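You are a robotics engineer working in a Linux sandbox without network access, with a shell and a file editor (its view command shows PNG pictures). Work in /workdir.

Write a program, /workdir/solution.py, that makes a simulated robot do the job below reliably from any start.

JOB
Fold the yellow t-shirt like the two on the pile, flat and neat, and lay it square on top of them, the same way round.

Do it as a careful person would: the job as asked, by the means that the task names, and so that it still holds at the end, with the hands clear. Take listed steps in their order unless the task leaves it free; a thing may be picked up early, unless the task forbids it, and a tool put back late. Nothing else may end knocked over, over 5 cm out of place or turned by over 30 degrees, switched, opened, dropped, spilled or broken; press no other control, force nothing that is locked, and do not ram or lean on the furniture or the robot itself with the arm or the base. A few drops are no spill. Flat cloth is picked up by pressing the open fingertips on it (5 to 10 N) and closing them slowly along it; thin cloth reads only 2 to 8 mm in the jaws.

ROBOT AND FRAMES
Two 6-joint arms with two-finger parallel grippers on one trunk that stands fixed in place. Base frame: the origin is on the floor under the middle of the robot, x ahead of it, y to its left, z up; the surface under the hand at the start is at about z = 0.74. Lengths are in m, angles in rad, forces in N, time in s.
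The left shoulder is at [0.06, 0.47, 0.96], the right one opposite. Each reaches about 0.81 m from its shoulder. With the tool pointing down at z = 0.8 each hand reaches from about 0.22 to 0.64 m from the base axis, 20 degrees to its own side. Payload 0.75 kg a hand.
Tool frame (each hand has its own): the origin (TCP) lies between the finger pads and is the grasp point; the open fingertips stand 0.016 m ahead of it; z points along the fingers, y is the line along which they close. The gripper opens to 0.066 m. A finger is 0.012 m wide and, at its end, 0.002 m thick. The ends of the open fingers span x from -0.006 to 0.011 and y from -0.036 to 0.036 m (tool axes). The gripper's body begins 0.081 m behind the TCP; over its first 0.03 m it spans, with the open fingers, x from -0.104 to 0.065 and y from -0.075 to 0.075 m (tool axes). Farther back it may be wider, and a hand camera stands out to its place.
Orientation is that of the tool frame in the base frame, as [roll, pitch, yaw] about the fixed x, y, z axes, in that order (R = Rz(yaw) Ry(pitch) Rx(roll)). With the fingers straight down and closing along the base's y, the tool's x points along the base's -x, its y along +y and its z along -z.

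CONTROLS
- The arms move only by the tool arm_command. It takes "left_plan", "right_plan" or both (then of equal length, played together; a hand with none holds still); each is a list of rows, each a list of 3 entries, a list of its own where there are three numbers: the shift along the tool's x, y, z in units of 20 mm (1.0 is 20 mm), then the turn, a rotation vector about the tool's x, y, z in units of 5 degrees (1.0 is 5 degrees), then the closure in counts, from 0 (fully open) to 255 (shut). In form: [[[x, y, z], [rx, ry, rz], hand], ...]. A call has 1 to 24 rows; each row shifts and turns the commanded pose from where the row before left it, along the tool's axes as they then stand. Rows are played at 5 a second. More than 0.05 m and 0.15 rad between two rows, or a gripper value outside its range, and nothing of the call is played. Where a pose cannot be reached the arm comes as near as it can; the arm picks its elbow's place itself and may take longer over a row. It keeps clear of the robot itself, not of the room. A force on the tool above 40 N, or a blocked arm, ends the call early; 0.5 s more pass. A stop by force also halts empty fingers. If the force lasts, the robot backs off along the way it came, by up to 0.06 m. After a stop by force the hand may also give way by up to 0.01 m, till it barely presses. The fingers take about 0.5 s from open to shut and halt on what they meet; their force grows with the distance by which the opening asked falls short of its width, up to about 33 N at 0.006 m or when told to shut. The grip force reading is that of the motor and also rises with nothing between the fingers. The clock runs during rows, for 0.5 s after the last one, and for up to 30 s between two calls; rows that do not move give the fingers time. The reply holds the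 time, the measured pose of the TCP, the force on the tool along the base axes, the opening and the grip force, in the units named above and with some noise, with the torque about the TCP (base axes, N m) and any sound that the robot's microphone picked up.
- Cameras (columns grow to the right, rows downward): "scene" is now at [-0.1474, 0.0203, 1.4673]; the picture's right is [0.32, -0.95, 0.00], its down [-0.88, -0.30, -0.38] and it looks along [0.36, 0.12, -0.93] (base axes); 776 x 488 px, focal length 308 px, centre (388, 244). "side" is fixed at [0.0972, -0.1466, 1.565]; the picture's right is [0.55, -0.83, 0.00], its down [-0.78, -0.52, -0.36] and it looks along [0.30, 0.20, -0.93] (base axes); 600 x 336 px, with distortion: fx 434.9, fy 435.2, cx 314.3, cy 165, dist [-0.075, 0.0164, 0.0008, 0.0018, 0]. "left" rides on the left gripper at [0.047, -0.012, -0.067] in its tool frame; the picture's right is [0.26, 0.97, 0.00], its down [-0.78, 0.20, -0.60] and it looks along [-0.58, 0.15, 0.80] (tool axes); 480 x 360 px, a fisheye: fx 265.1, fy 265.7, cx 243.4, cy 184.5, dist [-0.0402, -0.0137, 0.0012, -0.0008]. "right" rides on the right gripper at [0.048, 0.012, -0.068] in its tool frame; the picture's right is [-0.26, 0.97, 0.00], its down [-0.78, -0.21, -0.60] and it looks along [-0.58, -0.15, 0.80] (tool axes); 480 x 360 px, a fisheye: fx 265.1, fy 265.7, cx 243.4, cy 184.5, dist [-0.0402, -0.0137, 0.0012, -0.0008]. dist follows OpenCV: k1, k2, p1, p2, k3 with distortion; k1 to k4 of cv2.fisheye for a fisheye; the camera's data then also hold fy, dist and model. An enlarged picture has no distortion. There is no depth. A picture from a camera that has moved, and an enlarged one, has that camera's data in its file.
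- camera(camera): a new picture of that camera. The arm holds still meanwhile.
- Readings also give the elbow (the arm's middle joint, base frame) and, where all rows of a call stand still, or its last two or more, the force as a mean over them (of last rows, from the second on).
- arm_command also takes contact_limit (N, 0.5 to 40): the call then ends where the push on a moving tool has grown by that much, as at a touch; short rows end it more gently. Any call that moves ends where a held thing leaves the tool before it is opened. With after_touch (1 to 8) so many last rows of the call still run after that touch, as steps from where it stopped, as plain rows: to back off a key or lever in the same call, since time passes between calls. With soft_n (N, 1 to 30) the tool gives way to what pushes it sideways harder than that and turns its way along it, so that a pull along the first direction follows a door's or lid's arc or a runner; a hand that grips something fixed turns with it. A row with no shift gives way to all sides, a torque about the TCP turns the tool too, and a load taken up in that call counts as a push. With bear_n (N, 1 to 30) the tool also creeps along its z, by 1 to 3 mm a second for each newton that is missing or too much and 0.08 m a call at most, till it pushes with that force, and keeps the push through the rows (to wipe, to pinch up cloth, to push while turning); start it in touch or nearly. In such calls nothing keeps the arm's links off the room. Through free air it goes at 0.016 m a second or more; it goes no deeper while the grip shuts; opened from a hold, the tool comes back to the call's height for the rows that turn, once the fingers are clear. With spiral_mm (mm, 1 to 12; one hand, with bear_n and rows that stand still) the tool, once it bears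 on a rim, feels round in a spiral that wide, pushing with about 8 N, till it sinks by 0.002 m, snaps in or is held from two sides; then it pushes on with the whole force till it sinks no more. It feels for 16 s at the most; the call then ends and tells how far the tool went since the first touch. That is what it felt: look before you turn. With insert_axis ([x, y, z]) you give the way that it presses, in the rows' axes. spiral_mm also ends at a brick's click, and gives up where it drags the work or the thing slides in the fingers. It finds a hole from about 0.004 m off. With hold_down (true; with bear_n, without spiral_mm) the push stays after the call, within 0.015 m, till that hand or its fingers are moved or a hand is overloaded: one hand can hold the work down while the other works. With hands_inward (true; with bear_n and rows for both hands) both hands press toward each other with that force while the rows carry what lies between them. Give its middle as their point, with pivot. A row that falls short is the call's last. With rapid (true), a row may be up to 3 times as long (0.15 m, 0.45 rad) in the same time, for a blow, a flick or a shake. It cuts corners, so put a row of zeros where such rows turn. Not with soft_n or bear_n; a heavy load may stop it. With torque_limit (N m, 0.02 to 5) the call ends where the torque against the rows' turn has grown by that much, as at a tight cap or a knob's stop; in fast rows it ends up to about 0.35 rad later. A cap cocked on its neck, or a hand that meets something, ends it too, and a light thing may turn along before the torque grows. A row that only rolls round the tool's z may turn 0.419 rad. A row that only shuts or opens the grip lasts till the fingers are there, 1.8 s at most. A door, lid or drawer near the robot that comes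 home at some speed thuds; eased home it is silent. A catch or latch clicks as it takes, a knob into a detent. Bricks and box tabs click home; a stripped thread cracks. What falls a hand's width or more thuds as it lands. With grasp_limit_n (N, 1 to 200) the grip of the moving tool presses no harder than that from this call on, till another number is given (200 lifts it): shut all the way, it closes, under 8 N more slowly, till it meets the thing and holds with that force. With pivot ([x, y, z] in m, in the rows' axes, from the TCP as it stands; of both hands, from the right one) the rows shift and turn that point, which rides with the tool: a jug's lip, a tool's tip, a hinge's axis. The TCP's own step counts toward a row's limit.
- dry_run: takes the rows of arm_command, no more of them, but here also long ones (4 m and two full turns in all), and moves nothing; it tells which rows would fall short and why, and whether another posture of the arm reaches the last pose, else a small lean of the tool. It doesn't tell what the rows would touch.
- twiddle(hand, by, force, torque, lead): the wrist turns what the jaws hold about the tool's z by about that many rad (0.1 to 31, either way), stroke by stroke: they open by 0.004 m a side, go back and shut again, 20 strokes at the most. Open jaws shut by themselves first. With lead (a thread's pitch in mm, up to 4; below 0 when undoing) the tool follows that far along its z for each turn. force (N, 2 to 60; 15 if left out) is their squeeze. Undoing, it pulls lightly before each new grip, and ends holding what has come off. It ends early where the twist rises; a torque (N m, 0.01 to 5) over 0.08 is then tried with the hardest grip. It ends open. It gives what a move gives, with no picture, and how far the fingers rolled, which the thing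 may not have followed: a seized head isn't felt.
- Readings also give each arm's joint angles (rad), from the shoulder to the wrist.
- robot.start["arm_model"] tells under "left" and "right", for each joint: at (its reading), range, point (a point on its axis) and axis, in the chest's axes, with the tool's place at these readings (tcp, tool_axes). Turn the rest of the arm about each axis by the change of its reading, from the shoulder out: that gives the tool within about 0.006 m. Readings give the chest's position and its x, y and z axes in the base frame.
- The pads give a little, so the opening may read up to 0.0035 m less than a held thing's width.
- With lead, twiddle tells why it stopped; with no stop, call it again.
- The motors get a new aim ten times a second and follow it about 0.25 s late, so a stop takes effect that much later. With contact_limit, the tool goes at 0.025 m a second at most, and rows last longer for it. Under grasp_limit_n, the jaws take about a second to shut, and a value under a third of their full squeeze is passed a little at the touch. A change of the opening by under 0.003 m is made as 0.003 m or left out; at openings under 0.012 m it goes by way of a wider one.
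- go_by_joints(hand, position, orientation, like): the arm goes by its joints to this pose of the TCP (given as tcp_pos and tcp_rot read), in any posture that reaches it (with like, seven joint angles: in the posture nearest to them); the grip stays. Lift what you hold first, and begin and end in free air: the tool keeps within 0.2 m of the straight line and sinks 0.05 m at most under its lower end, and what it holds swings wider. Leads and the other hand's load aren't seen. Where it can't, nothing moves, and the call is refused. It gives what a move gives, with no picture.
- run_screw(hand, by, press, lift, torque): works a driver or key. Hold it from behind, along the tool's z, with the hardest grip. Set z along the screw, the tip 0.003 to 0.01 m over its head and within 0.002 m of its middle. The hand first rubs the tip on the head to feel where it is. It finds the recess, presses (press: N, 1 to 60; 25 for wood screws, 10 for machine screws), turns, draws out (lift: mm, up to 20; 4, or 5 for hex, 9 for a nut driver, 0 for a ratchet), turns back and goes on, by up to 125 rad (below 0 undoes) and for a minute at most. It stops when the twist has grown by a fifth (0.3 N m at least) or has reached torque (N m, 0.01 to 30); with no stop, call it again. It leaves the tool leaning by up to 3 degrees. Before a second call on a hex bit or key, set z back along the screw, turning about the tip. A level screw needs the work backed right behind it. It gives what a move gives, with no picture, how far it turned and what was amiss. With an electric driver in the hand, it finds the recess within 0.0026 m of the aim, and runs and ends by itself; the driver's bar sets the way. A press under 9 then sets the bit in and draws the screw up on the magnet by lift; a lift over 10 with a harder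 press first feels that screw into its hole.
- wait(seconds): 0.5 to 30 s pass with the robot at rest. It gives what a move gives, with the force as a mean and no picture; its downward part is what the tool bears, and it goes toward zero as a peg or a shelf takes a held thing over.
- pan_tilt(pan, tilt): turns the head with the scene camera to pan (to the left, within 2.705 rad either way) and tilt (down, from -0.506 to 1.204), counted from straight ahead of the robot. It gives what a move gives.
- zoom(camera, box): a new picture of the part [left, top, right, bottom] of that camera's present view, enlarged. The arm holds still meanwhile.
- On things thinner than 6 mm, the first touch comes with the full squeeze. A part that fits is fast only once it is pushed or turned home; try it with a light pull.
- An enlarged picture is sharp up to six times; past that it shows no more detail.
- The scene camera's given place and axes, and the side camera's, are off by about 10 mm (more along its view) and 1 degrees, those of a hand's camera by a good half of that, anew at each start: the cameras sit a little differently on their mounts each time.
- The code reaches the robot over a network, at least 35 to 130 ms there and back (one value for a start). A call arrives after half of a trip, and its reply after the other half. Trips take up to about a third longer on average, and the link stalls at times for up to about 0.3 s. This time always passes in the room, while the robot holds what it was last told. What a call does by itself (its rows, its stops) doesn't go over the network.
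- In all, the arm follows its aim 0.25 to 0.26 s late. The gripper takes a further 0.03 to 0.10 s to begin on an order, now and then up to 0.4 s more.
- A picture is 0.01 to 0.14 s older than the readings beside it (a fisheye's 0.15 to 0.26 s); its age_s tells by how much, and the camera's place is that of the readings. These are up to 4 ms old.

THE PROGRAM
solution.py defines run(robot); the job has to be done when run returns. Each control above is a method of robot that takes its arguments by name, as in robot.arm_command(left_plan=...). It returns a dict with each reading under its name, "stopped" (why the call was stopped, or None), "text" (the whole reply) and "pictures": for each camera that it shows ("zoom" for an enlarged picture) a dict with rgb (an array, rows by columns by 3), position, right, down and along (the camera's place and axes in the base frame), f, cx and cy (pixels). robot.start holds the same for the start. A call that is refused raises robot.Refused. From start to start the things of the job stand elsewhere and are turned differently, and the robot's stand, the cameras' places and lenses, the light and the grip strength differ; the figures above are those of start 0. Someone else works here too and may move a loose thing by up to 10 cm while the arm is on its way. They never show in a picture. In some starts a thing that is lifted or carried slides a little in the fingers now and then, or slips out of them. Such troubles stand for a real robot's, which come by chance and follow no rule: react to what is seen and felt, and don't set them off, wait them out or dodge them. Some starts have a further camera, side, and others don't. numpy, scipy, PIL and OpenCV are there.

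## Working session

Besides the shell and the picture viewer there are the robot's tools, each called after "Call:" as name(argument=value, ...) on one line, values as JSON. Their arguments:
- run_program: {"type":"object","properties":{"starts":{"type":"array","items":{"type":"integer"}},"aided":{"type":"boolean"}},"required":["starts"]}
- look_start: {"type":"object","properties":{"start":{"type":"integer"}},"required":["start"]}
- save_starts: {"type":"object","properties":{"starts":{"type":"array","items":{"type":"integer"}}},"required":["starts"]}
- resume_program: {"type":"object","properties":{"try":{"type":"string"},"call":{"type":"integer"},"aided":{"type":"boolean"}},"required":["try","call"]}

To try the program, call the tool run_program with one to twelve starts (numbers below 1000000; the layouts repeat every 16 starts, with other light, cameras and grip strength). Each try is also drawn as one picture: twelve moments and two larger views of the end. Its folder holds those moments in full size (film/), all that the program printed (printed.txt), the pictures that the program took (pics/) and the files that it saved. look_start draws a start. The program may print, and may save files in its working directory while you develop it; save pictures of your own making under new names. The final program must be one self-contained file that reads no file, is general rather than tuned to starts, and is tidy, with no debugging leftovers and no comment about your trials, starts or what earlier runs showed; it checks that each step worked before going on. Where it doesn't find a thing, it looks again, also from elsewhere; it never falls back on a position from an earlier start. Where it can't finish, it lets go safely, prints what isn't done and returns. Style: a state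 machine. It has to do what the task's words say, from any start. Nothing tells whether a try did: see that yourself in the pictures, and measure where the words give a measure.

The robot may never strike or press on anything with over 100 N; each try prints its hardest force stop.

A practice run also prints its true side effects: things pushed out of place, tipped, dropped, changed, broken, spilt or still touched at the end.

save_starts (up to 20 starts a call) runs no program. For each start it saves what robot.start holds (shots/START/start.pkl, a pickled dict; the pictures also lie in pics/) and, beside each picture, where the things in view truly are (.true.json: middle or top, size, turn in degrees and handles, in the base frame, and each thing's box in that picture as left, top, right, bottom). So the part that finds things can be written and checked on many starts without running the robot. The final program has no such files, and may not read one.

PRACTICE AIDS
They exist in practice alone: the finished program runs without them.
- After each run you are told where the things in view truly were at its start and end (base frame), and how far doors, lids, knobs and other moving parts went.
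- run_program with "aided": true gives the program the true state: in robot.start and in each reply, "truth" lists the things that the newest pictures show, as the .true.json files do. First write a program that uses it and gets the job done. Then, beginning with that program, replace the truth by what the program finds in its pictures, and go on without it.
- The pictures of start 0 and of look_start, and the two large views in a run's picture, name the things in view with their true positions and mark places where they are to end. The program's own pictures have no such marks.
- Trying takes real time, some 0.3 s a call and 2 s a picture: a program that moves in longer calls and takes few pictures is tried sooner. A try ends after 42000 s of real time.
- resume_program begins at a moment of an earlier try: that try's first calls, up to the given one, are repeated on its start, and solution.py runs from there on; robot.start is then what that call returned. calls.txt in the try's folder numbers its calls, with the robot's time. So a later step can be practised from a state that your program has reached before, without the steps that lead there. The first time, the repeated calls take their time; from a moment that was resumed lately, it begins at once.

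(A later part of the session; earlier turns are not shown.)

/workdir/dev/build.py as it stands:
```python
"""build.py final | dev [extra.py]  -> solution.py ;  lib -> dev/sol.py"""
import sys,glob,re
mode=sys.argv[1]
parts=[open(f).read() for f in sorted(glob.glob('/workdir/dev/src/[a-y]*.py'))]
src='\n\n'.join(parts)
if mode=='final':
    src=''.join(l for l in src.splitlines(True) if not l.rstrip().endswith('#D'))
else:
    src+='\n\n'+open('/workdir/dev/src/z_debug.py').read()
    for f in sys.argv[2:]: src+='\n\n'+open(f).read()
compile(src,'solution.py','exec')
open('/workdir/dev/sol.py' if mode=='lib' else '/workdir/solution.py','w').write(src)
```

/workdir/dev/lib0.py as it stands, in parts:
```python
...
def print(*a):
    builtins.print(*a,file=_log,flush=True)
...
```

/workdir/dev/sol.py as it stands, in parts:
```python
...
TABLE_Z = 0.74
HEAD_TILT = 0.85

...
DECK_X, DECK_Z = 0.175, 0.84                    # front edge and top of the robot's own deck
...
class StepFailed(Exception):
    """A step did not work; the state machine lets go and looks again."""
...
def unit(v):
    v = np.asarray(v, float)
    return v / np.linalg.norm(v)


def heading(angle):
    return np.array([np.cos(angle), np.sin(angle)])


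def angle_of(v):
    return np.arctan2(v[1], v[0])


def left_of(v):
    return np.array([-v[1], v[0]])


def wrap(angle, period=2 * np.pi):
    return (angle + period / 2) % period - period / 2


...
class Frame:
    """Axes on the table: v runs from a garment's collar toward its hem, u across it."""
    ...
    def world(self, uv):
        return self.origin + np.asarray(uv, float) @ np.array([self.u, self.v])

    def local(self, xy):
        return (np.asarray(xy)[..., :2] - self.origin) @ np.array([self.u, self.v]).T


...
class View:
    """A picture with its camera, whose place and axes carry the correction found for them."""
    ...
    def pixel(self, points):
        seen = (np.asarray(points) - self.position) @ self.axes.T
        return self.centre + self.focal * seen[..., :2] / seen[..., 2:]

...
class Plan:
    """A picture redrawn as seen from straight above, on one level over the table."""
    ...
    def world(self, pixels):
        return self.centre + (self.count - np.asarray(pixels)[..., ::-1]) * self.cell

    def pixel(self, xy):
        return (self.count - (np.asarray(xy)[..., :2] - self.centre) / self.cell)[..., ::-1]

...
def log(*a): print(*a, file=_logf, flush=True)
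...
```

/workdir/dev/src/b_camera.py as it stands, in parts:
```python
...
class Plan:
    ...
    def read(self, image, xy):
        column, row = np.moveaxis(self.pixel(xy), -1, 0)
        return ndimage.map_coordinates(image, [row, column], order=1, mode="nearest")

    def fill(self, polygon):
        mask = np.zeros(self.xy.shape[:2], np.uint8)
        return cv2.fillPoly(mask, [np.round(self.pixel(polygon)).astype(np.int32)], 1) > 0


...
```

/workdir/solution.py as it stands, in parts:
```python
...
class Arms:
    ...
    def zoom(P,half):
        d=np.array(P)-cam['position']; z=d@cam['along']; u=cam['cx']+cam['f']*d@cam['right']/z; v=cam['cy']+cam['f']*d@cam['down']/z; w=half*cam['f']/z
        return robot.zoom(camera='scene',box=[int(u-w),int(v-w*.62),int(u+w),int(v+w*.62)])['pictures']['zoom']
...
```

View /workdir/tmp/a.jpg

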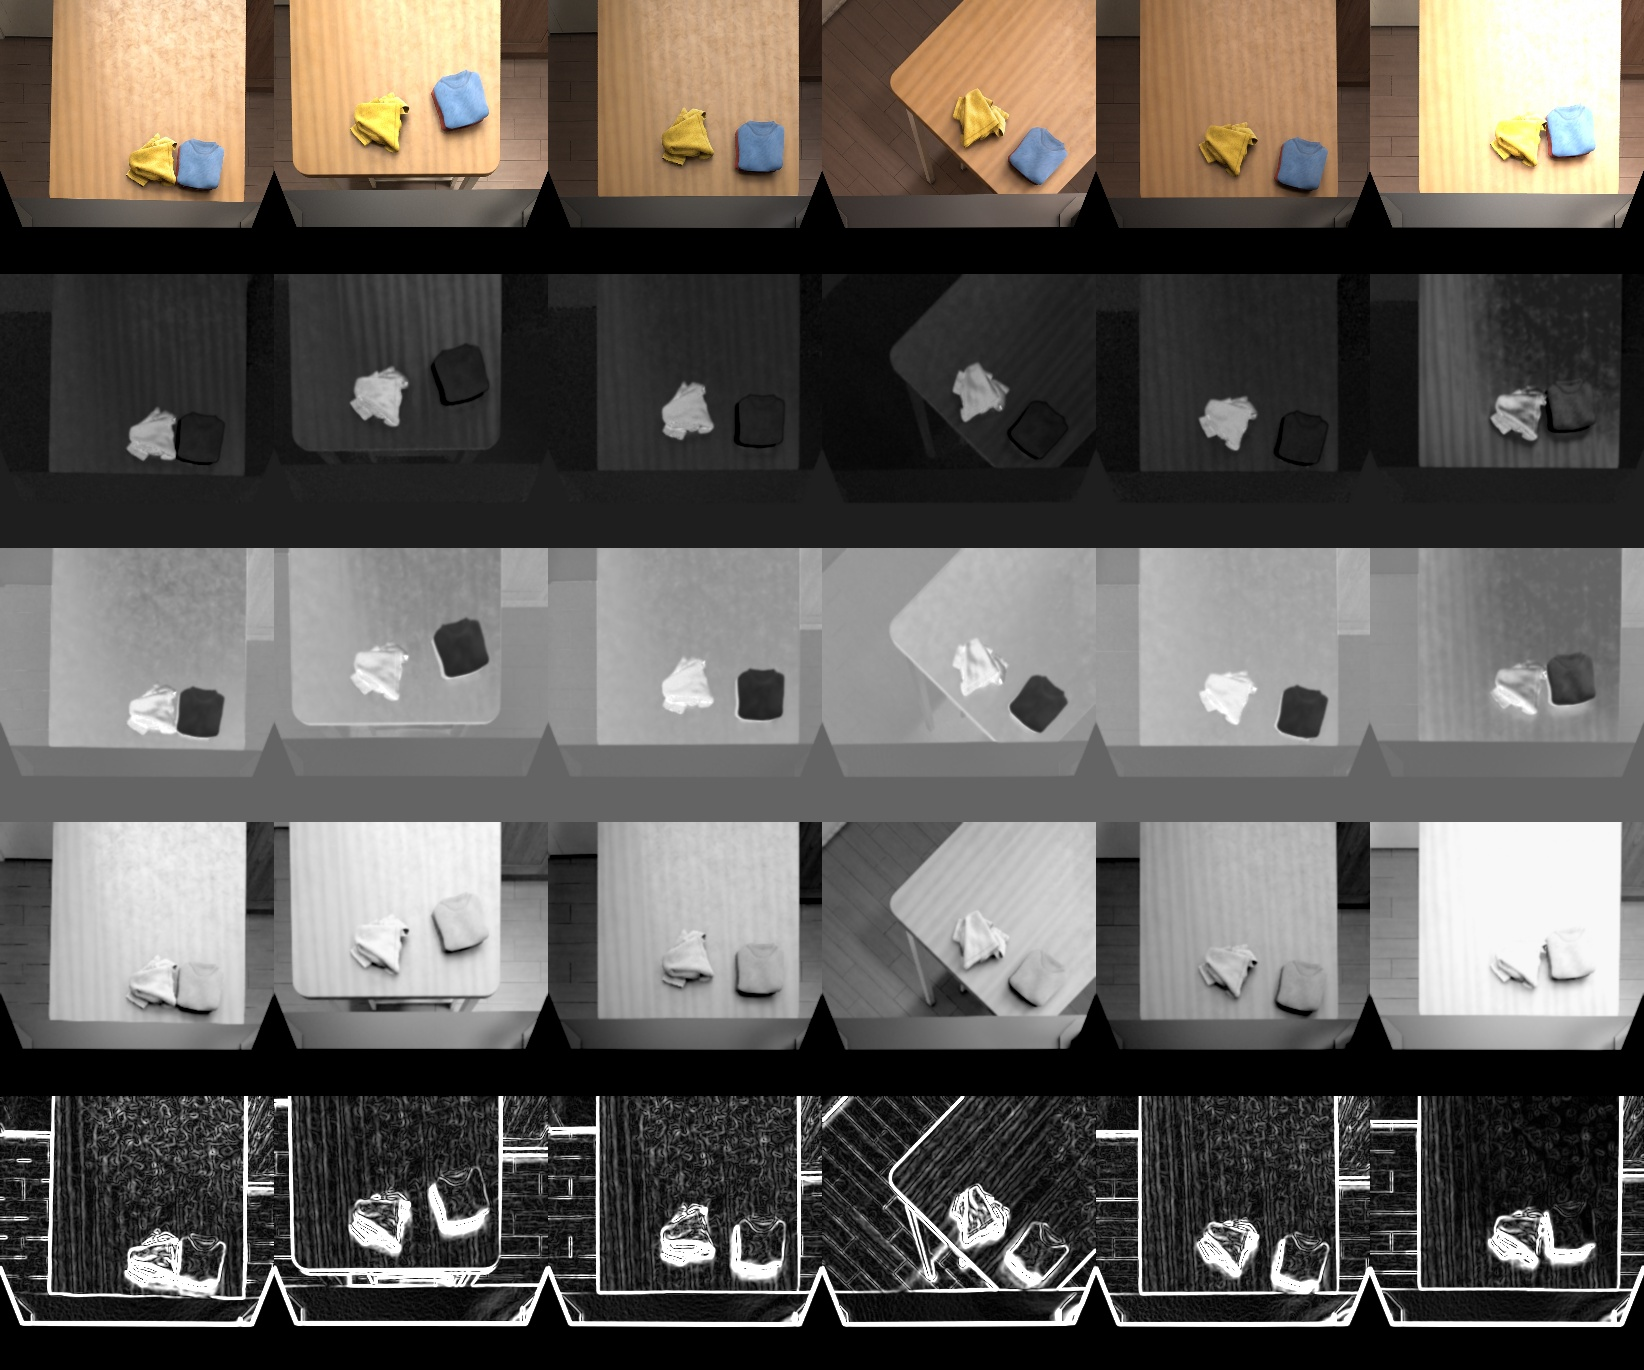

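```bash
cd /workdir; cat > dev/src/c_scene.py <<'E'
# ---------------------------------------------------------------- what lies on the table

def colour_logs(rgb, blur=0.8):
    return np.log(cv2.GaussianBlur(rgb.astype(np.float32), (0, 0), blur) + 8).transpose(2, 0, 1)


def disc(radius):
    return cv2.getStructuringElement(cv2.MORPH_ELLIPSE, (2 * int(radius) + 1,) * 2)


def largest_contour(mask):
    contours = cv2.findContours(mask.astype(np.uint8), cv2.RETR_EXTERNAL, cv2.CHAIN_APPROX_NONE)[0]
    return max(contours, key=cv2.contourArea)[:, 0] if contours else np.zeros((0, 2), np.int32)


def area_of(outline):
    return cv2.contourArea(outline.astype(np.float32)) if len(outline) > 2 else 0.0


def find_table(plan):
    """The table top as a convex polygon: the largest bright region without an edge in it."""
    _, green, blue = colour_logs(plan.rgb)
    shade = green + blue
    smooth = np.hypot(cv2.Sobel(shade, -1, 1, 0), cv2.Sobel(shade, -1, 0, 1)) < 0.7
    smooth = cv2.morphologyEx(smooth.astype(np.uint8), cv2.MORPH_OPEN, disc(3))
    labels, count = ndimage.label(smooth & (plan.xy[..., 0] > DECK_X))
    if not count:
        return None
    light = ndimage.sum(np.exp(2 * green), labels, np.arange(1, count + 1))
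    top = cv2.dilate((labels == light.argmax() + 1).astype(np.uint8), disc(2))
    hull = cv2.approxPolyDP(cv2.convexHull(largest_contour(top)), 1.0, True)[:, 0]
    table = plan.world(hull)
    return table if area_of(table) > 0.2 else None


def yellow_mask(plan):
    """What is yellower than the table around it, which itself turns yellowish in strong light."""
    red, green, blue = colour_logs(plan.rgb)
    yellow = 2 * green - red - blue
    small = cv2.resize(yellow, None, fx=plan.cell / 0.008, fy=plan.cell / 0.008, interpolation=cv2.INTER_AREA)
    bare = (small < 0.33) & (small > -0.02)
    for _ in range(3):
        weight = cv2.GaussianBlur(bare.astype(np.float32), (0, 0), 5)
        level = cv2.GaussianBlur(small * bare, (0, 0), 5) / (weight + 1e-3)
        bare &= small < level + 0.1
    excess = yellow - cv2.resize(level, yellow.shape[::-1])
    margin = np.where(plan.rgb[..., 1] > 248, 0.17, 0.27)
    return cv2.morphologyEx((excess > margin).astype(np.uint8), cv2.MORPH_OPEN, disc(1))


def blue_mask(plan):
    red, _, blue = colour_logs(plan.rgb)
    return cv2.morphologyEx((blue - red > 0.12).astype(np.uint8), cv2.MORPH_OPEN, disc(1))


def resampled(outline, step=0.003):
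    """A closed outline with evenly spaced points, running counter-clockwise."""
    if cv2.contourArea(outline.astype(np.float32), oriented=True) < 0:
        outline = outline[::-1]
    closed = ndimage.gaussian_filter1d(outline, 1.0, axis=0, mode="wrap")
    closed = np.vstack([closed, closed[:1]])
    run = np.r_[0, np.cumsum(np.linalg.norm(np.diff(closed, axis=0), axis=1))]
    marks = np.arange(0, run[-1], step)
    return np.stack([np.interp(marks, run, column) for column in closed.T], 1)


def outward_normals(outline, span=3):
    tangent = np.roll(outline, -span, axis=0) - np.roll(outline, span, axis=0)
    return np.stack([tangent[:, 1], -tangent[:, 0]], 1) / (np.linalg.norm(tangent, axis=1)[:, None] + 1e-9)


def true_outline(plan, outline, thickness):
    """A thick thing's outline without what its rounded edge hides behind it in a slanted view."""
    normals = outward_normals(outline, 5)
    slant = ((outline - plan.view.position[:2]) * normals).sum(1) / (plan.view.position[2] - TABLE_Z)
    return outline - normals * (thickness / 2 * (np.hypot(1, slant) - 1))[:, None]


class Box:
    """The rectangle that a folded garment fills; its frame lies in the middle."""

    def __init__(self, outline, along):
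        turns = angle_of(along) + np.radians(np.arange(-45, 45, 0.5))
        normals = outward_normals(outline, 6)
        bearings = np.arctan2(normals[:, 1], normals[:, 0])
        votes = np.exp(-(wrap(bearings - turns[:, None], np.pi / 2) / 0.15) ** 2).sum(1)
        frame = Frame(outline.mean(0), heading(turns[votes.argmax()]))
        low, high = np.percentile(frame.local(outline), [6, 94], axis=0)
        self.frame = Frame(frame.world((low + high) / 2), frame.v)
        self.size = high - low
        self.outline = outline

    def corners(self, margin=0.0):
        return self.frame.world(np.array([[-1, -1], [1, -1], [1, 1], [-1, 1]]) * (self.size / 2 + margin))


def find_pile(view, centre, half, cell):
    """The top shirt of the pile; its collar is at the end where the shoulders cut the corners."""
    plan = Plan(view, centre, half, cell, PILE_HEIGHT - PACKET_HEIGHT / 2)
    outline = plan.world(largest_contour(blue_mask(plan)))
    if not 0.022 < area_of(outline) < 0.055:
        return None
    outline = true_outline(plan, resampled(outline), PACKET_HEIGHT)
    box = Box(outline, [1, 0])
    gaps = cKDTree(outline).query(box.corners())[0]
    corners = box.frame.local(box.corners())
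    end = (gaps + np.roll(gaps, -1)).argmax()
    return Box(outline, box.frame.origin - box.frame.world((corners[end] + corners[(end + 1) % 4]) / 2))
E
sed -i 's/^HEAD_TILT = 0.85/HEAD_TILT = 0.85\nPILE_HEIGHT, PACKET_HEIGHT = 0.04, 0.02/' dev/src/a_base.py; python3 dev/build.py lib
cat > tmp/t_seg.py <<'E'
import sys,os; sys.path.insert(0,'/workdir/dev'); os.chdir('/workdir/tmp')
from sol import *
import pickle
T=[];U=[]
def draw(im,P,xy,c,closed=True): cv2.polylines(im,[np.round(P.pixel(xy)).astype(np.int32)],closed,c,1)
for s in [0,1,2,3,5,7,8,10,11,13,14,15]:
    D=pickle.load(open(f'../runs/005_start{s}/data.pkl','rb')); P=Plan(View(D['wide']),[.45,0],.55,.004,0); im=P.rgb[:,:,::-1].copy()
    draw(im,P,find_table(P),(0,255,0)); o=P.world(largest_contour(yellow_mask(P))); draw(im,P,o,(255,0,0))
    b=find_pile(View(D['wide']),[.45,0],.6,.003); draw(im,P,b.corners(),(0,0,255)); T.append(im)
    b=find_pile(View(D['pile']),b.frame.origin,.17,.00125); t=D['truth'][1]
    print(s,b.size,(b.frame.origin-t['centre'][:2])*1000,round(np.degrees(wrap(angle_of(-b.frame.v)-np.radians(t['yaw']+90))),1),cKDTree(b.outline).query(b.corners())[0],b.frame.local(b.outline).min(0)*1000,b.frame.local(b.outline).max(0)*1000)
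    P=Plan(View(D['pile']),b.frame.origin,.1375,.001,.03); im=P.rgb[:,:,::-1].copy(); draw(im,P,b.corners(),(0,0,255)); draw(im,P,b.outline,(0,255,0)); U.append(im[:274,:274])
T+=U
cv2.imwrite('a.jpg',np.vstack([np.hstack(T[i:i+6]) for i in range(0,24,6)]))
E
python3 tmp/t_seg.py
```

```text
0 [0.165 0.177] [-32.564   4.804] -1.0 [0.018 0.018 0.013 0.014] [-84.517 -92.16 ] [82.932 89.535]
1 [0.174 0.189] [ 18.717 -12.051] -0.5 [0.019 0.021 0.014 0.015] [-88.944 -99.092] [87.258 95.731]
2 [0.179 0.195] [ 34.123 -12.643] 1.0 [0.02  0.021 0.015 0.015] [ -91.537 -101.187] [90.094 98.54 ]
3 [0.174 0.187] [ -2.003 -17.77 ] 1.0 [0.019 0.02  0.014 0.014] [-89.308 -97.683] [87.719 94.243]
5 [0.172 0.186] [ -5.858 -12.932] 1.0 [0.019 0.019 0.014 0.014] [-88.483 -96.4  ] [87.048 93.771]
7 [0.168 0.182] [11.523 10.983] 1.0 [0.017 0.02  0.013 0.014] [-86.225 -94.597] [84.597 92.366]
8 [0.165 0.178] [-8.147  4.256] -0.5 [0.019 0.016 0.014 0.014] [-84.477 -91.794] [82.851 90.356]
10 [0.168 0.182] [ 0.709 28.364] 0.5 [0.019 0.017 0.014 0.015] [-85.736 -93.69 ] [84.513 92.087]
11 [0.167 0.18 ] [-15.921  19.677] 1.0 [0.019 0.018 0.014 0.014] [-85.655 -93.261] [84.078 90.82 ]
13 [0.168 0.183] [-9.558  9.354] 0.5 [0.018 0.019 0.013 0.014] [-85.7   -96.107] [84.317 92.324]
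14 [0.171 0.186] [ 3.339 -8.979] 0.5 [0.019 0.02  0.014 0.014] [-87.63  -95.951] [86.334 94.342]
15 [0.171 0.184] [-10.635 -18.239] 0.5 [0.02  0.018 0.014 0.014] [-87.724 -94.378] [86.227 93.196]
```

View /workdir/tmp/a.jpg

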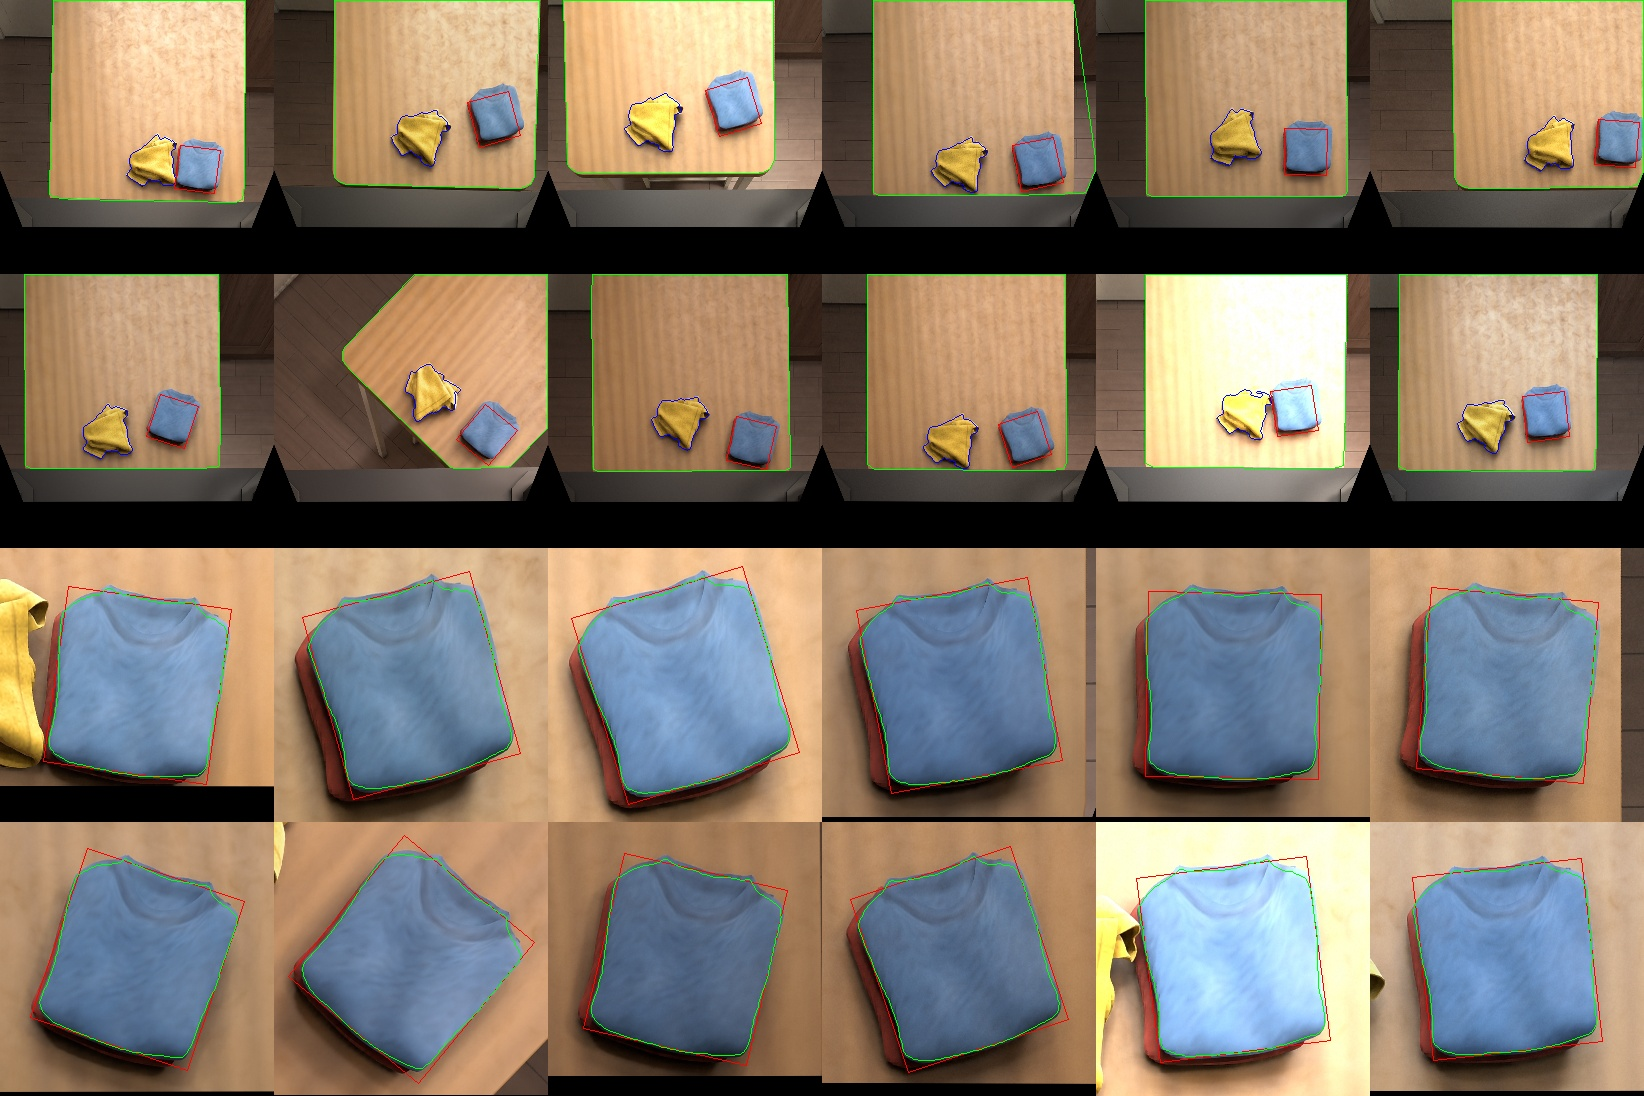

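```bash
cd /workdir; python3 - <<'E'
s=open('dev/src/c_scene.py').read()
s=s.replace('''    smooth = cv2.morphologyEx(smooth.astype(np.uint8), cv2.MORPH_OPEN, disc(3))''','''    smooth &= (blue_mask(plan) == 0) & (green > np.percentile(green, 85) - 0.7)
    smooth = cv2.morphologyEx(smooth.astype(np.uint8), cv2.MORPH_OPEN, disc(3))''')
open('dev/src/c_scene.py','w').write(s)
import cv2,numpy as np,glob
T=[]
for s in (4,36,52,68,84):
    fs=sorted(glob.glob(f'runs/006_start{s}/pics/*zoom.png')); r=[cv2.resize(cv2.imread(f),(400,252),interpolation=cv2.INTER_AREA) for f in fs[:4]]
    r+=[np.zeros((252,400,3),'uint8')]*(4-len(r)); T.append(np.hstack(r))
cv2.imwrite('tmp/a.jpg',np.vstack(T))
E
sed -n '/^def run/,$p' runs/006_start4/solution.py
```

```text
def run(robot):
    b=Bot(robot); k=(start_no()-4)//16
    robot.pan_tilt(pan=0.0,tilt=0.85); b.scene()
    c=np.array(robot.start['truth'][0]['own_corners'])
    pinch(b,{'left':(c[3]+[-.012,-.005,0],-1.0),'right':(c[2]+[.005,.008,0],1.3)},tilt=.4,up=.12)
    b.move(left=(b.pos['left']+[0,0,.1],),right=(b.pos['right']+[0,0,.1],))
    yc=.085; S=.39
    both(b,[[.42,yc,1.1]],S,.7); b.zoom([.42,yc,.95],.36,'hang')
    if k in(0,1,2):
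        both(b,[[.68,yc,1.03],[.6,yc,.99],[.37,yc,.775],[.33,yc,.76]],S)
    else:
        both(b,[[.2,yc,1.04],[.27,yc,.99],[.47,yc,.83],[.55,yc,.8],[.54,yc,.76]],S)
    release(b,H); park(b); topview(b,[.43,yc],'laid')
    c=corners(b); neck=np.array(b.truth[0]['neck']); hem=c[:2][np.argsort(-c[:2,1])]
    hm=hem.mean(0); u=unit(hem[0]-hem[1]); v=np.array([u[1],-u[0],0])
    if k==0:  # pull the flap over
        pinch(b,{'left':(neck+u*.085-v*.015,-1.4),'right':(neck-u*.085-v*.015,1.4)},tilt=.65)
        both(b,[[neck[0]-.06,neck[1],.82],[hm[0]-.34,neck[1],.78],[hm[0]-.37,neck[1],.755]],.18,.7,yaw=1.4,speed=.15)
    if k in(1,2):
        pinch(b,{'left':(hem[0]-u*.015-v*.005,-1.2),'right':(hem[1]+u*.015-v*.005,1.2)},tilt=.4)
        both(b,[[.5,yc,.9],[.3,yc,1.16]],.26,.7); b.zoom([.3,yc,.95],.36,'hang2')
        if k==1: both(b,[[.2,yc,1.13],[.27,yc,1.08],[.58,yc,.78],[.61,yc,.755]],.26)
        else: both(b,[[.68,yc,1.14],[.6,yc,1.08],[.28,yc,.78],[.25,yc,.755]],.26)
    if k==3:
        pinch(b,{'left':(hem[0]-u*.015+v*.005,-1.4),'right':(hem[1]+u*.015+v*.005,1.4)},tilt=.4)
        both(b,[[.35,yc,.9],[.4,yc,1.16]],.26,.7); b.zoom([.4,yc,.95],.36,'hang2')
        both(b,[[.2,yc,1.13],[.27,yc,1.08],[.58,yc,.78],[.61,yc,.755]],.26)
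    if k in(4,5):
        w=.12 if k==4 else .09
        pinch(b,{'left':(neck+u*w-v*(w*.25-.005),-1.2),'right':(neck-u*w-v*(w*.25-.005),1.2)},tilt=.6)
        both(b,[[.5,yc,.9],[.45,yc,1.14]],2*w,.8); b.zoom([.45,yc,.95],.36,'hang2')
        both(b,[[.66,yc,1.12],[.6,yc,1.07],[.3,yc,.78],[.26,yc,.755]],2*w,.7)
    release(b,H); park(b); topview(b,[.43,yc],'laid2')
    b.info('end')
```

View /workdir/tmp/a.jpg

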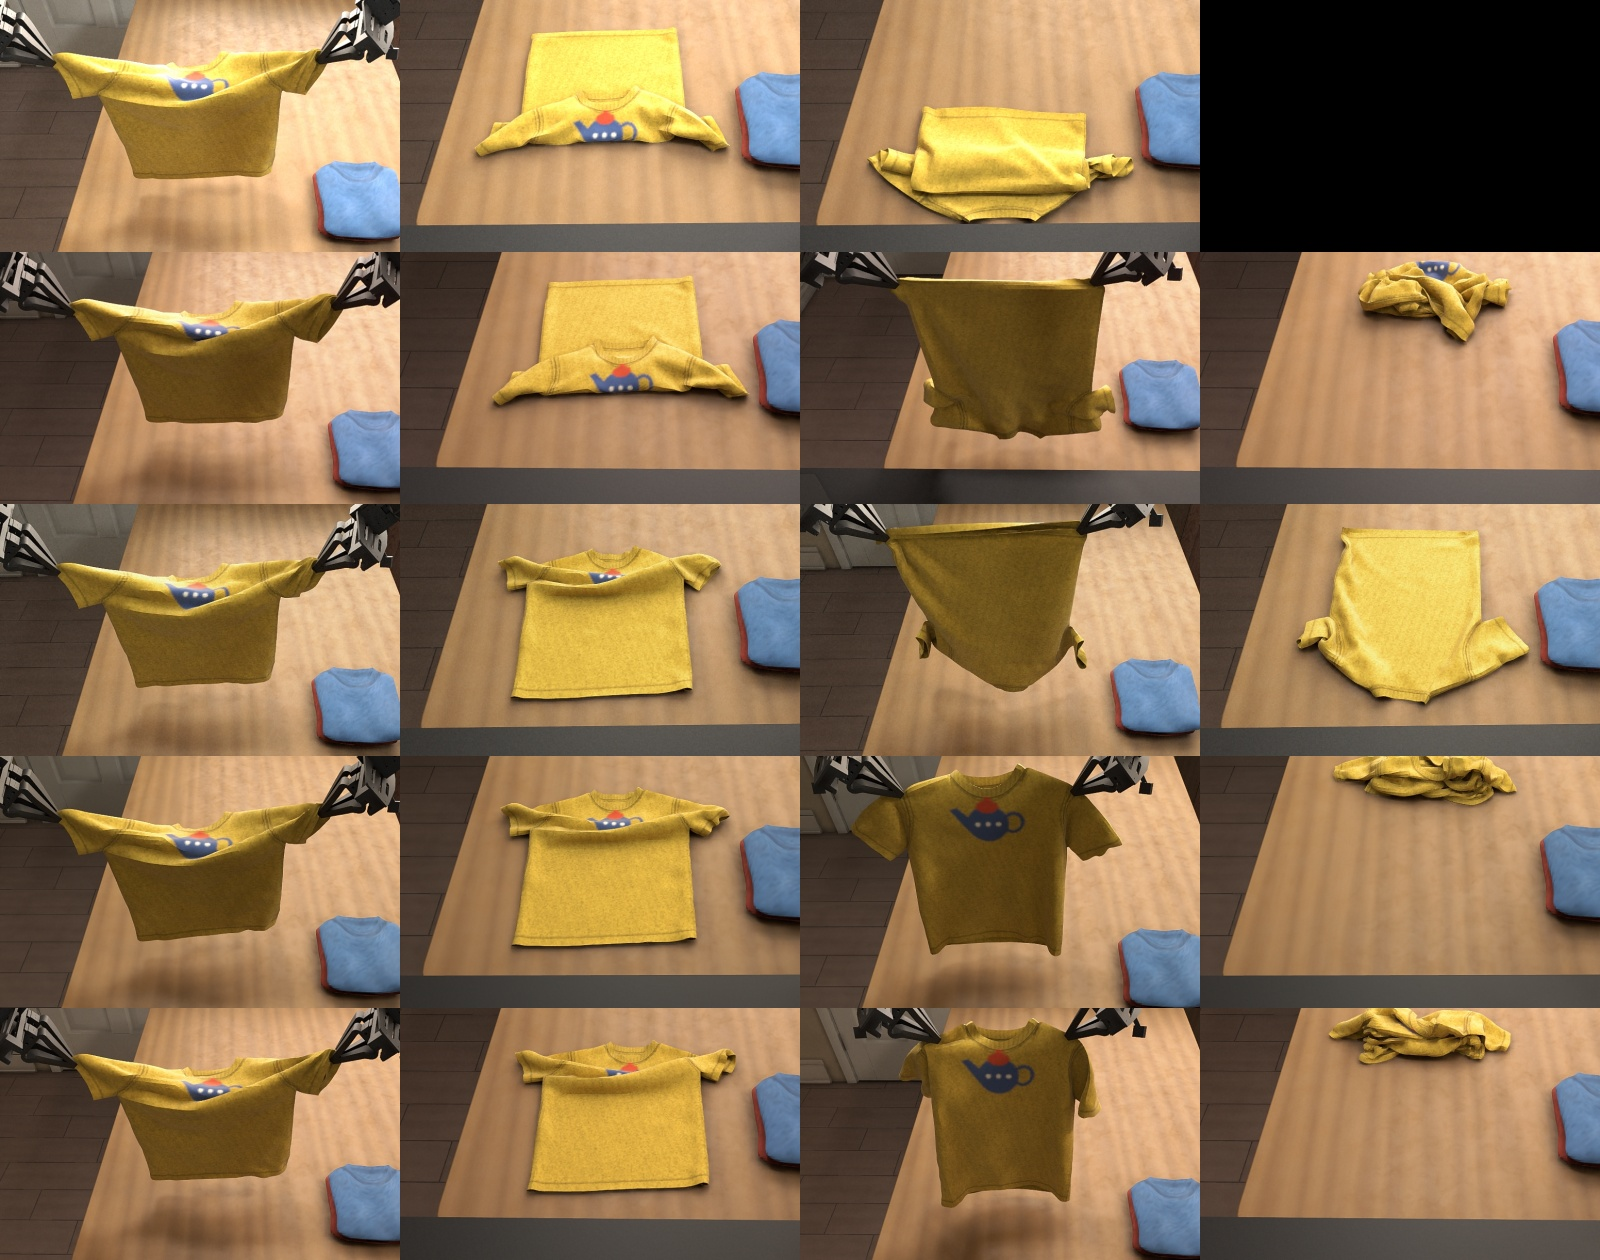

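```bash
cd /workdir; python3 dev/build.py lib; cat > dev/off.py <<'E'
import sys,os; sys.path.insert(0,'/workdir/dev'); os.chdir('/workdir/tmp')
from sol import *
import pickle,json,glob,re
def loadpic(f):
    j=json.load(open(f[:-4]+'.json'))
    j={k:(np.array(v) if isinstance(v,list) else v) for k,v in j.items()}; j['rgb']=cv2.imread(f)[:,:,::-1].copy(); return j
def zooms(run): return sorted(glob.glob(f'/workdir/runs/{run}/pics/*zoom.png'))
def draw(im,P,xy,c,closed=True): cv2.polylines(im,[np.round(P.pixel(xy)).astype(np.int32)],closed,c,1)
def dots(im,P,xy,c,r=2):
    for p in np.round(P.pixel(np.reshape(xy,(-1,2)))).astype(int): cv2.circle(im,tuple(int(v) for v in p),r,c,-1)
def sheet(T,n,f='a.jpg'):
    h=max(t.shape[0] for t in T); w=max(t.shape[1] for t in T); T=[np.pad(t,((0,h-t.shape[0]),(0,w-t.shape[1]),(0,0))) for t in T]; T+=[T[0]*0]*(-len(T)%n)
    cv2.imwrite('/workdir/tmp/'+f,np.vstack([np.hstack(T[i:i+n]) for i in range(0,len(T),n)]))
E
cat > tmp/t1.py <<'E'
import sys; sys.path.insert(0,'/workdir/dev')
from off import *
T=[]
for r,i in [('006_start52',1),('006_start68',1),('006_start84',1),('006_start20',3),('006_start52',3),('009_start20',-1)]:
    P=Plan(View(loadpic(zooms(r)[i])),[.43,.085],.26,.001); im=P.rgb[:,:,::-1].copy()
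    im[::50]//=2; im[:,10::50]//=2
    draw(im,P,P.world(largest_contour(yellow_mask(P))),(255,0,0)); T.append(im)
sheet(T,3)
E
python3 tmp/t1.py; grep truth runs/006_start{52,68,20}/log.txt | cut -c1-260
```

```text
runs/006_start52/log.txt:   truth hang {'own_corners': [[0.422, 0.22, 0.806], [0.436, -0.06, 0.82], [0.419, -0.125, 1.093], [0.421, 0.277, 1.092]], 'neck': [0.501, 0.076, 1.016], 'lies_open': 0.28, 'top_z': 1.112}
runs/006_start52/log.txt:   truth laid {'own_corners': [[0.267, 0.225, 0.742], [0.276, -0.067, 0.748], [0.549, -0.133, 0.752], [0.545, 0.278, 0.756]], 'neck': [0.578, 0.073, 0.742], 'lies_open': 0.81, 'top_z': 0.783}
runs/006_start52/log.txt:   truth hang2 {'own_corners': [[0.388, 0.237, 1.149], [0.392, -0.06, 1.175], [0.4, -0.084, 0.86], [0.429, 0.238, 0.869]], 'neck': [0.384, 0.077, 0.799], 'lies_open': 0.15, 'top_z': 1.184}
runs/006_start52/log.txt:   truth laid2 {'own_corners': [[0.634, 0.217, 0.767], [0.639, -0.057, 0.75], [0.341, -0.127, 0.752], [0.37, 0.252, 0.745]], 'neck': [0.264, 0.084, 0.742], 'lies_open': 0.9, 'top_z': 0.772}
runs/006_start68/log.txt:   truth hang {'own_corners': [[0.407, 0.218, 0.805], [0.438, -0.063, 0.821], [0.419, -0.121, 1.096], [0.419, 0.274, 1.09]], 'neck': [0.495, 0.075, 1.011], 'lies_open': 0.28, 'top_z': 1.113}
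runs/006_start68/log.txt:   truth laid {'own_corners': [[0.267, 0.227, 0.742], [0.275, -0.066, 0.748], [0.538, -0.134, 0.75], [0.548, 0.28, 0.757]], 'neck': [0.596, 0.076, 0.742], 'lies_open': 0.85, 'top_z': 0.776}
runs/006_start68/log.txt:   truth hang2 {'own_corners': [[0.401, 0.224, 0.8], [0.402, -0.028, 0.798], [0.436, -0.115, 1.059], [0.456, 0.291, 1.075]], 'neck': [0.49, 0.087, 1.133], 'lies_open': 0.18, 'top_z': 1.164}
runs/006_start68/log.txt:   truth laid2 {'own_corners': [[0.603, 0.173, 0.742], [0.602, -0.077, 0.743], [0.613, -0.117, 0.749], [0.661, 0.24, 0.752]], 'neck': [0.653, 0.048, 0.783], 'lies_open': 0.33, 'top_z': 0.812}
runs/006_start20/log.txt:   truth hang {'own_corners': [[0.424, 0.223, 0.811], [0.434, -0.059, 0.823], [0.418, -0.124, 1.094], [0.421, 0.278, 1.093]], 'neck': [0.5, 0.078, 1.02], 'lies_open': 0.28, 'top_z': 1.114}
runs/006_start20/log.txt:   truth laid {'own_corners': [[0.613, 0.233, 0.742], [0.616, -0.061, 0.747], [0.346, -0.13, 0.748], [0.348, 0.28, 0.748]], 'neck': [0.452, 0.073, 0.746], 'lies_open': 0.72, 'top_z': 0.769}
runs/006_start20/log.txt:   truth hang2 {'own_corners': [[0.301, 0.227, 1.147], [0.298, -0.058, 1.148], [0.285, -0.08, 0.847], [0.304, 0.243, 0.861]], 'neck': [0.275, 0.09, 0.79], 'lies_open': 0.18, 'top_z': 1.162}
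runs/006_start20/log.txt:   truth laid2 {'own_corners': [[0.617, 0.226, 0.744], [0.623, -0.062, 0.742], [0.364, -0.088, 0.742], [0.356, 0.257, 0.743]], 'neck': [0.248, 0.078, 0.742], 'lies_open': 0.94, 'top_z': 0.772}
```

View /workdir/tmp/a.jpg

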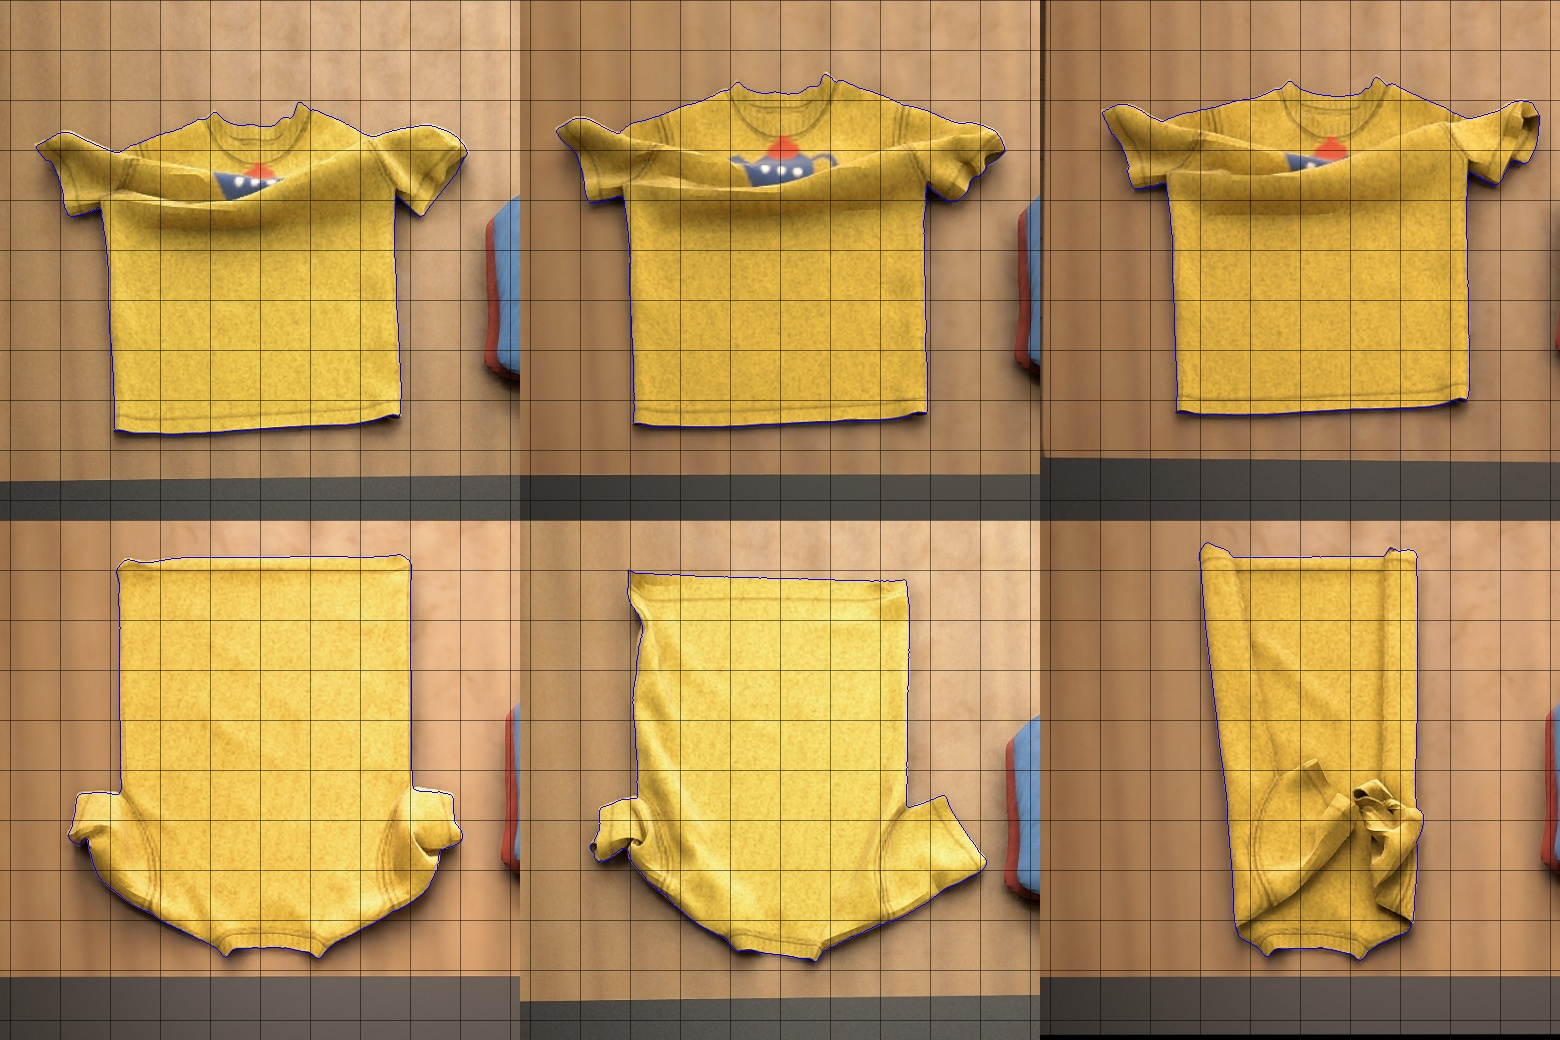

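```bash
cd /workdir; cat > dev/src/d_shirt.py <<'E'
# ---------------------------------------------------------------- the shirt

# Its pattern, in a Frame whose origin lies between the collar's tips.
HALF_WIDTH, LENGTH, ARMPIT = 0.145, 0.385, 0.165
SHOULDER_GRIP = 0.115
SLEEVE_END = np.array([0.2, 0.13])
CREASE = 0.083


def polyline(corners, step=0.006):
    """Points along corners that go counter-clockwise round the cloth, with their outward normals."""
    points, normals = [], []
    for start, end in zip(np.array(corners[:-1]), np.array(corners[1:])):
        count = max(1, round(np.linalg.norm(end - start) / step))
        points += list(start + (end - start) * (np.arange(count)[:, None] + 0.5) / count)
        normals += [left_of(unit(end - start))] * count
    return np.array(points), np.array(normals)


def collar_pattern(slope, width):
    half = [(0.025, 0.009), (0.046, 0.0), (0.056, 0.013), (width, 0.013 + slope * (width - 0.056))]
    return polyline([(u, v) for u, v in half[::-1]] + [(-u, v) for u, v in half], 0.004)


HEM_PATTERN = polyline([(-HALF_WIDTH, -0.12), (-HALF_WIDTH, 0), (HALF_WIDTH, 0), (HALF_WIDTH, -0.12)])
COLLAR_PATTERNS = [collar_pattern(slope, 0.11) for slope in (0.25, 0.4, 0.55)]
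NECK_PATTERN = collar_pattern(0.55, 0.068)

Match = namedtuple("Match", "frame score")


class Shirt:
    """The yellow shirt as one picture shows it."""

    def __init__(self, plan):
        self.plan = plan
        self.outline = plan.world(largest_contour(yellow_mask(plan)))
        self.area = area_of(self.outline)
        if self.area < 0.005:
            raise StepFailed("the yellow shirt is not in view")
        self.mask = plan.fill(self.outline)
        self.outline = resampled(self.outline)
        self.centre = plan.xy[self.mask].mean(0)
        self.distance = plan.cell * (ndimage.distance_transform_edt(~self.mask)
                                     - ndimage.distance_transform_edt(self.mask))
        self.print_area = (blue_mask(plan)[self.distance < -0.004]).sum() * plan.cell ** 2

    def _misfit(self, pattern, origins, angles):
        """For each pose of a pattern, how far each of its points is from an edge that faces its way."""
        v = np.stack([np.cos(angles), np.sin(angles)], -1)[:, None]
        u = v[..., ::-1] * [-1, 1]
        points, normals = (p[:, :1] * u + p[:, 1:] * v for p in pattern)
        points = points + origins[:, None]
        outer, inner = (self.plan.read(self.distance, points + normals * step) for step in (0.003, -0.003))
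        return np.hypot((outer + inner) / 2, np.minimum(outer - inner - 0.003, 0))

    def match(self, pattern, slack, near=None):
        """Where a pattern fits the outline best, and which share of it does; near limits the turn."""
        middle = len(pattern[0]) // 2
        normals = outward_normals(self.outline, 12)
        angles = np.arctan2(normals[:, 1], normals[:, 0]) + angle_of(pattern[1][middle][::-1]) * -1
        angles = (angles[:, None] + np.radians([-12, -6, 0, 6, 12])).ravel()
        anchor = pattern[0][middle]
        v = np.stack([np.cos(angles), np.sin(angles)], -1)
        origins = np.repeat(self.outline, 5, axis=0) - anchor[0] * v[:, ::-1] * [-1, 1] - anchor[1] * v

        def scores(origins, angles, slack):
            shares = np.exp(-(self._misfit(pattern, origins, angles) / slack) ** 2).mean(1)
            return shares if near is None else shares * (np.abs(wrap(angles - angle_of(near))) < 0.5)

        best = scores(origins, angles, 1.5 * slack).argmax()
        pose = np.r_[origins[best], angles[best]]
        steps = np.stack(np.meshgrid(*[np.arange(-2, 3)] * 3), -1).reshape(-1, 3)
        for size in (0.003, 0.0015, 0.0007):
            poses = pose + steps * [size, size, 8 * size]
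            shares = scores(poses[:, :2], poses[:, 2], slack)
            pose = poses[shares.argmax()]
        return Match(Frame(pose[:2], heading(pose[2])), shares.max())

    def hem(self):
        return self.match(HEM_PATTERN, 0.008)

    def collar(self):
        return max((self.match(pattern, 0.004) for pattern in COLLAR_PATTERNS), key=lambda m: m.score)

    def side_edge(self, frame, side, low, high):
        """How far out the outline lies on one side, at stations along the shirt."""
        u, v = frame.local(self.outline).T
        return np.array([np.max(side * u[np.abs(v - station) < 0.005], initial=-1.0)
                         for station in np.arange(low, high + 1e-6, 0.01)])

    def end_edge(self, frame, end, u):
        """Where the outline crosses the line u, at the collar's end (-1) or the hem's (1)."""
        across, v = frame.local(self.outline).T
        return end * np.max(end * v[np.abs(across - u) < 0.004], initial=-1.0)

    def outward(self, point):
        near = self.mask & (np.linalg.norm(self.plan.xy - point, axis=-1) < 0.04)
        return unit(point - self.plan.xy[near].mean(0))

    def far_ends(self):
        """The two points of the outline that lie farthest apart."""
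        gaps = np.linalg.norm(self.outline[:, None] - self.outline, axis=-1)
        return self.outline[list(np.unravel_index(gaps.argmax(), gaps.shape))]

    def has_left(self, plan):
        """Whether a newer picture, with the hands in it, shows yellow cloth where there was none."""
        seen = plan.xy[yellow_mask(plan) > 0]
        return (self.plan.read(self.distance, seen) > 0.008).sum() * plan.cell ** 2 > 0.0006
E
python3 dev/build.py lib; cat > tmp/t2.py <<'E'
import sys; sys.path.insert(0,'/workdir/dev')
from off import *
import time
T=[]
L=[(r,i) for r in('006_start52','006_start68','006_start84','006_start20') for i in(1,3)]+[('009_start20',-1),('006_start4',2),('006_start36',3),('010_start5',1)]
for r,i in L:
    t=time.time(); P=Plan(View(loadpic(zooms(r)[i])),[.43,.06],.29,.0015); im=P.rgb[:,:,::-1].copy(); S=Shirt(P)
    h=S.hem(); c=S.collar(); n=S.match(NECK_PATTERN,.003)
    dots(im,P,h.frame.world(HEM_PATTERN[0]),(255,0,0),1); dots(im,P,c.frame.world(COLLAR_PATTERNS[1][0]),(0,0,255),1); dots(im,P,n.frame.world(NECK_PATTERN[0]),(0,255,0),1); dots(im,P,S.far_ends(),(255,0,255),3)
    cv2.putText(im,f'h{h.score:.2f} c{c.score:.2f} n{n.score:.2f} A{S.area:.3f} p{S.print_area*1e4:.1f}',(5,20),0,.55,(0,0,0),2); T.append(im); print(time.time()-t,h.frame.local(c.frame.origin))
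sheet(T,4)
E
python3 tmp/t2.py
```

```text
0.5442044734954834 [-0.074 -0.311]
0.518958568572998 [ 0.057 -0.358]
0.35306358337402344 [-0.076 -0.334]
0.3285517692565918 [0.027 0.009]
0.5529849529266357 [-0.066 -0.325]
0.32509827613830566 [-0.167 -0.141]
0.34514284133911133 [0.096 0.009]
0.48020219802856445 [ 0.    -0.401]
0.343886137008667 [-0.258 -0.107]
0.2899787425994873 [ 0.133 -0.188]
0.22850418090820312 [-0.081  0.008]
0.1641836166381836 [ 0.121 -0.124]
```

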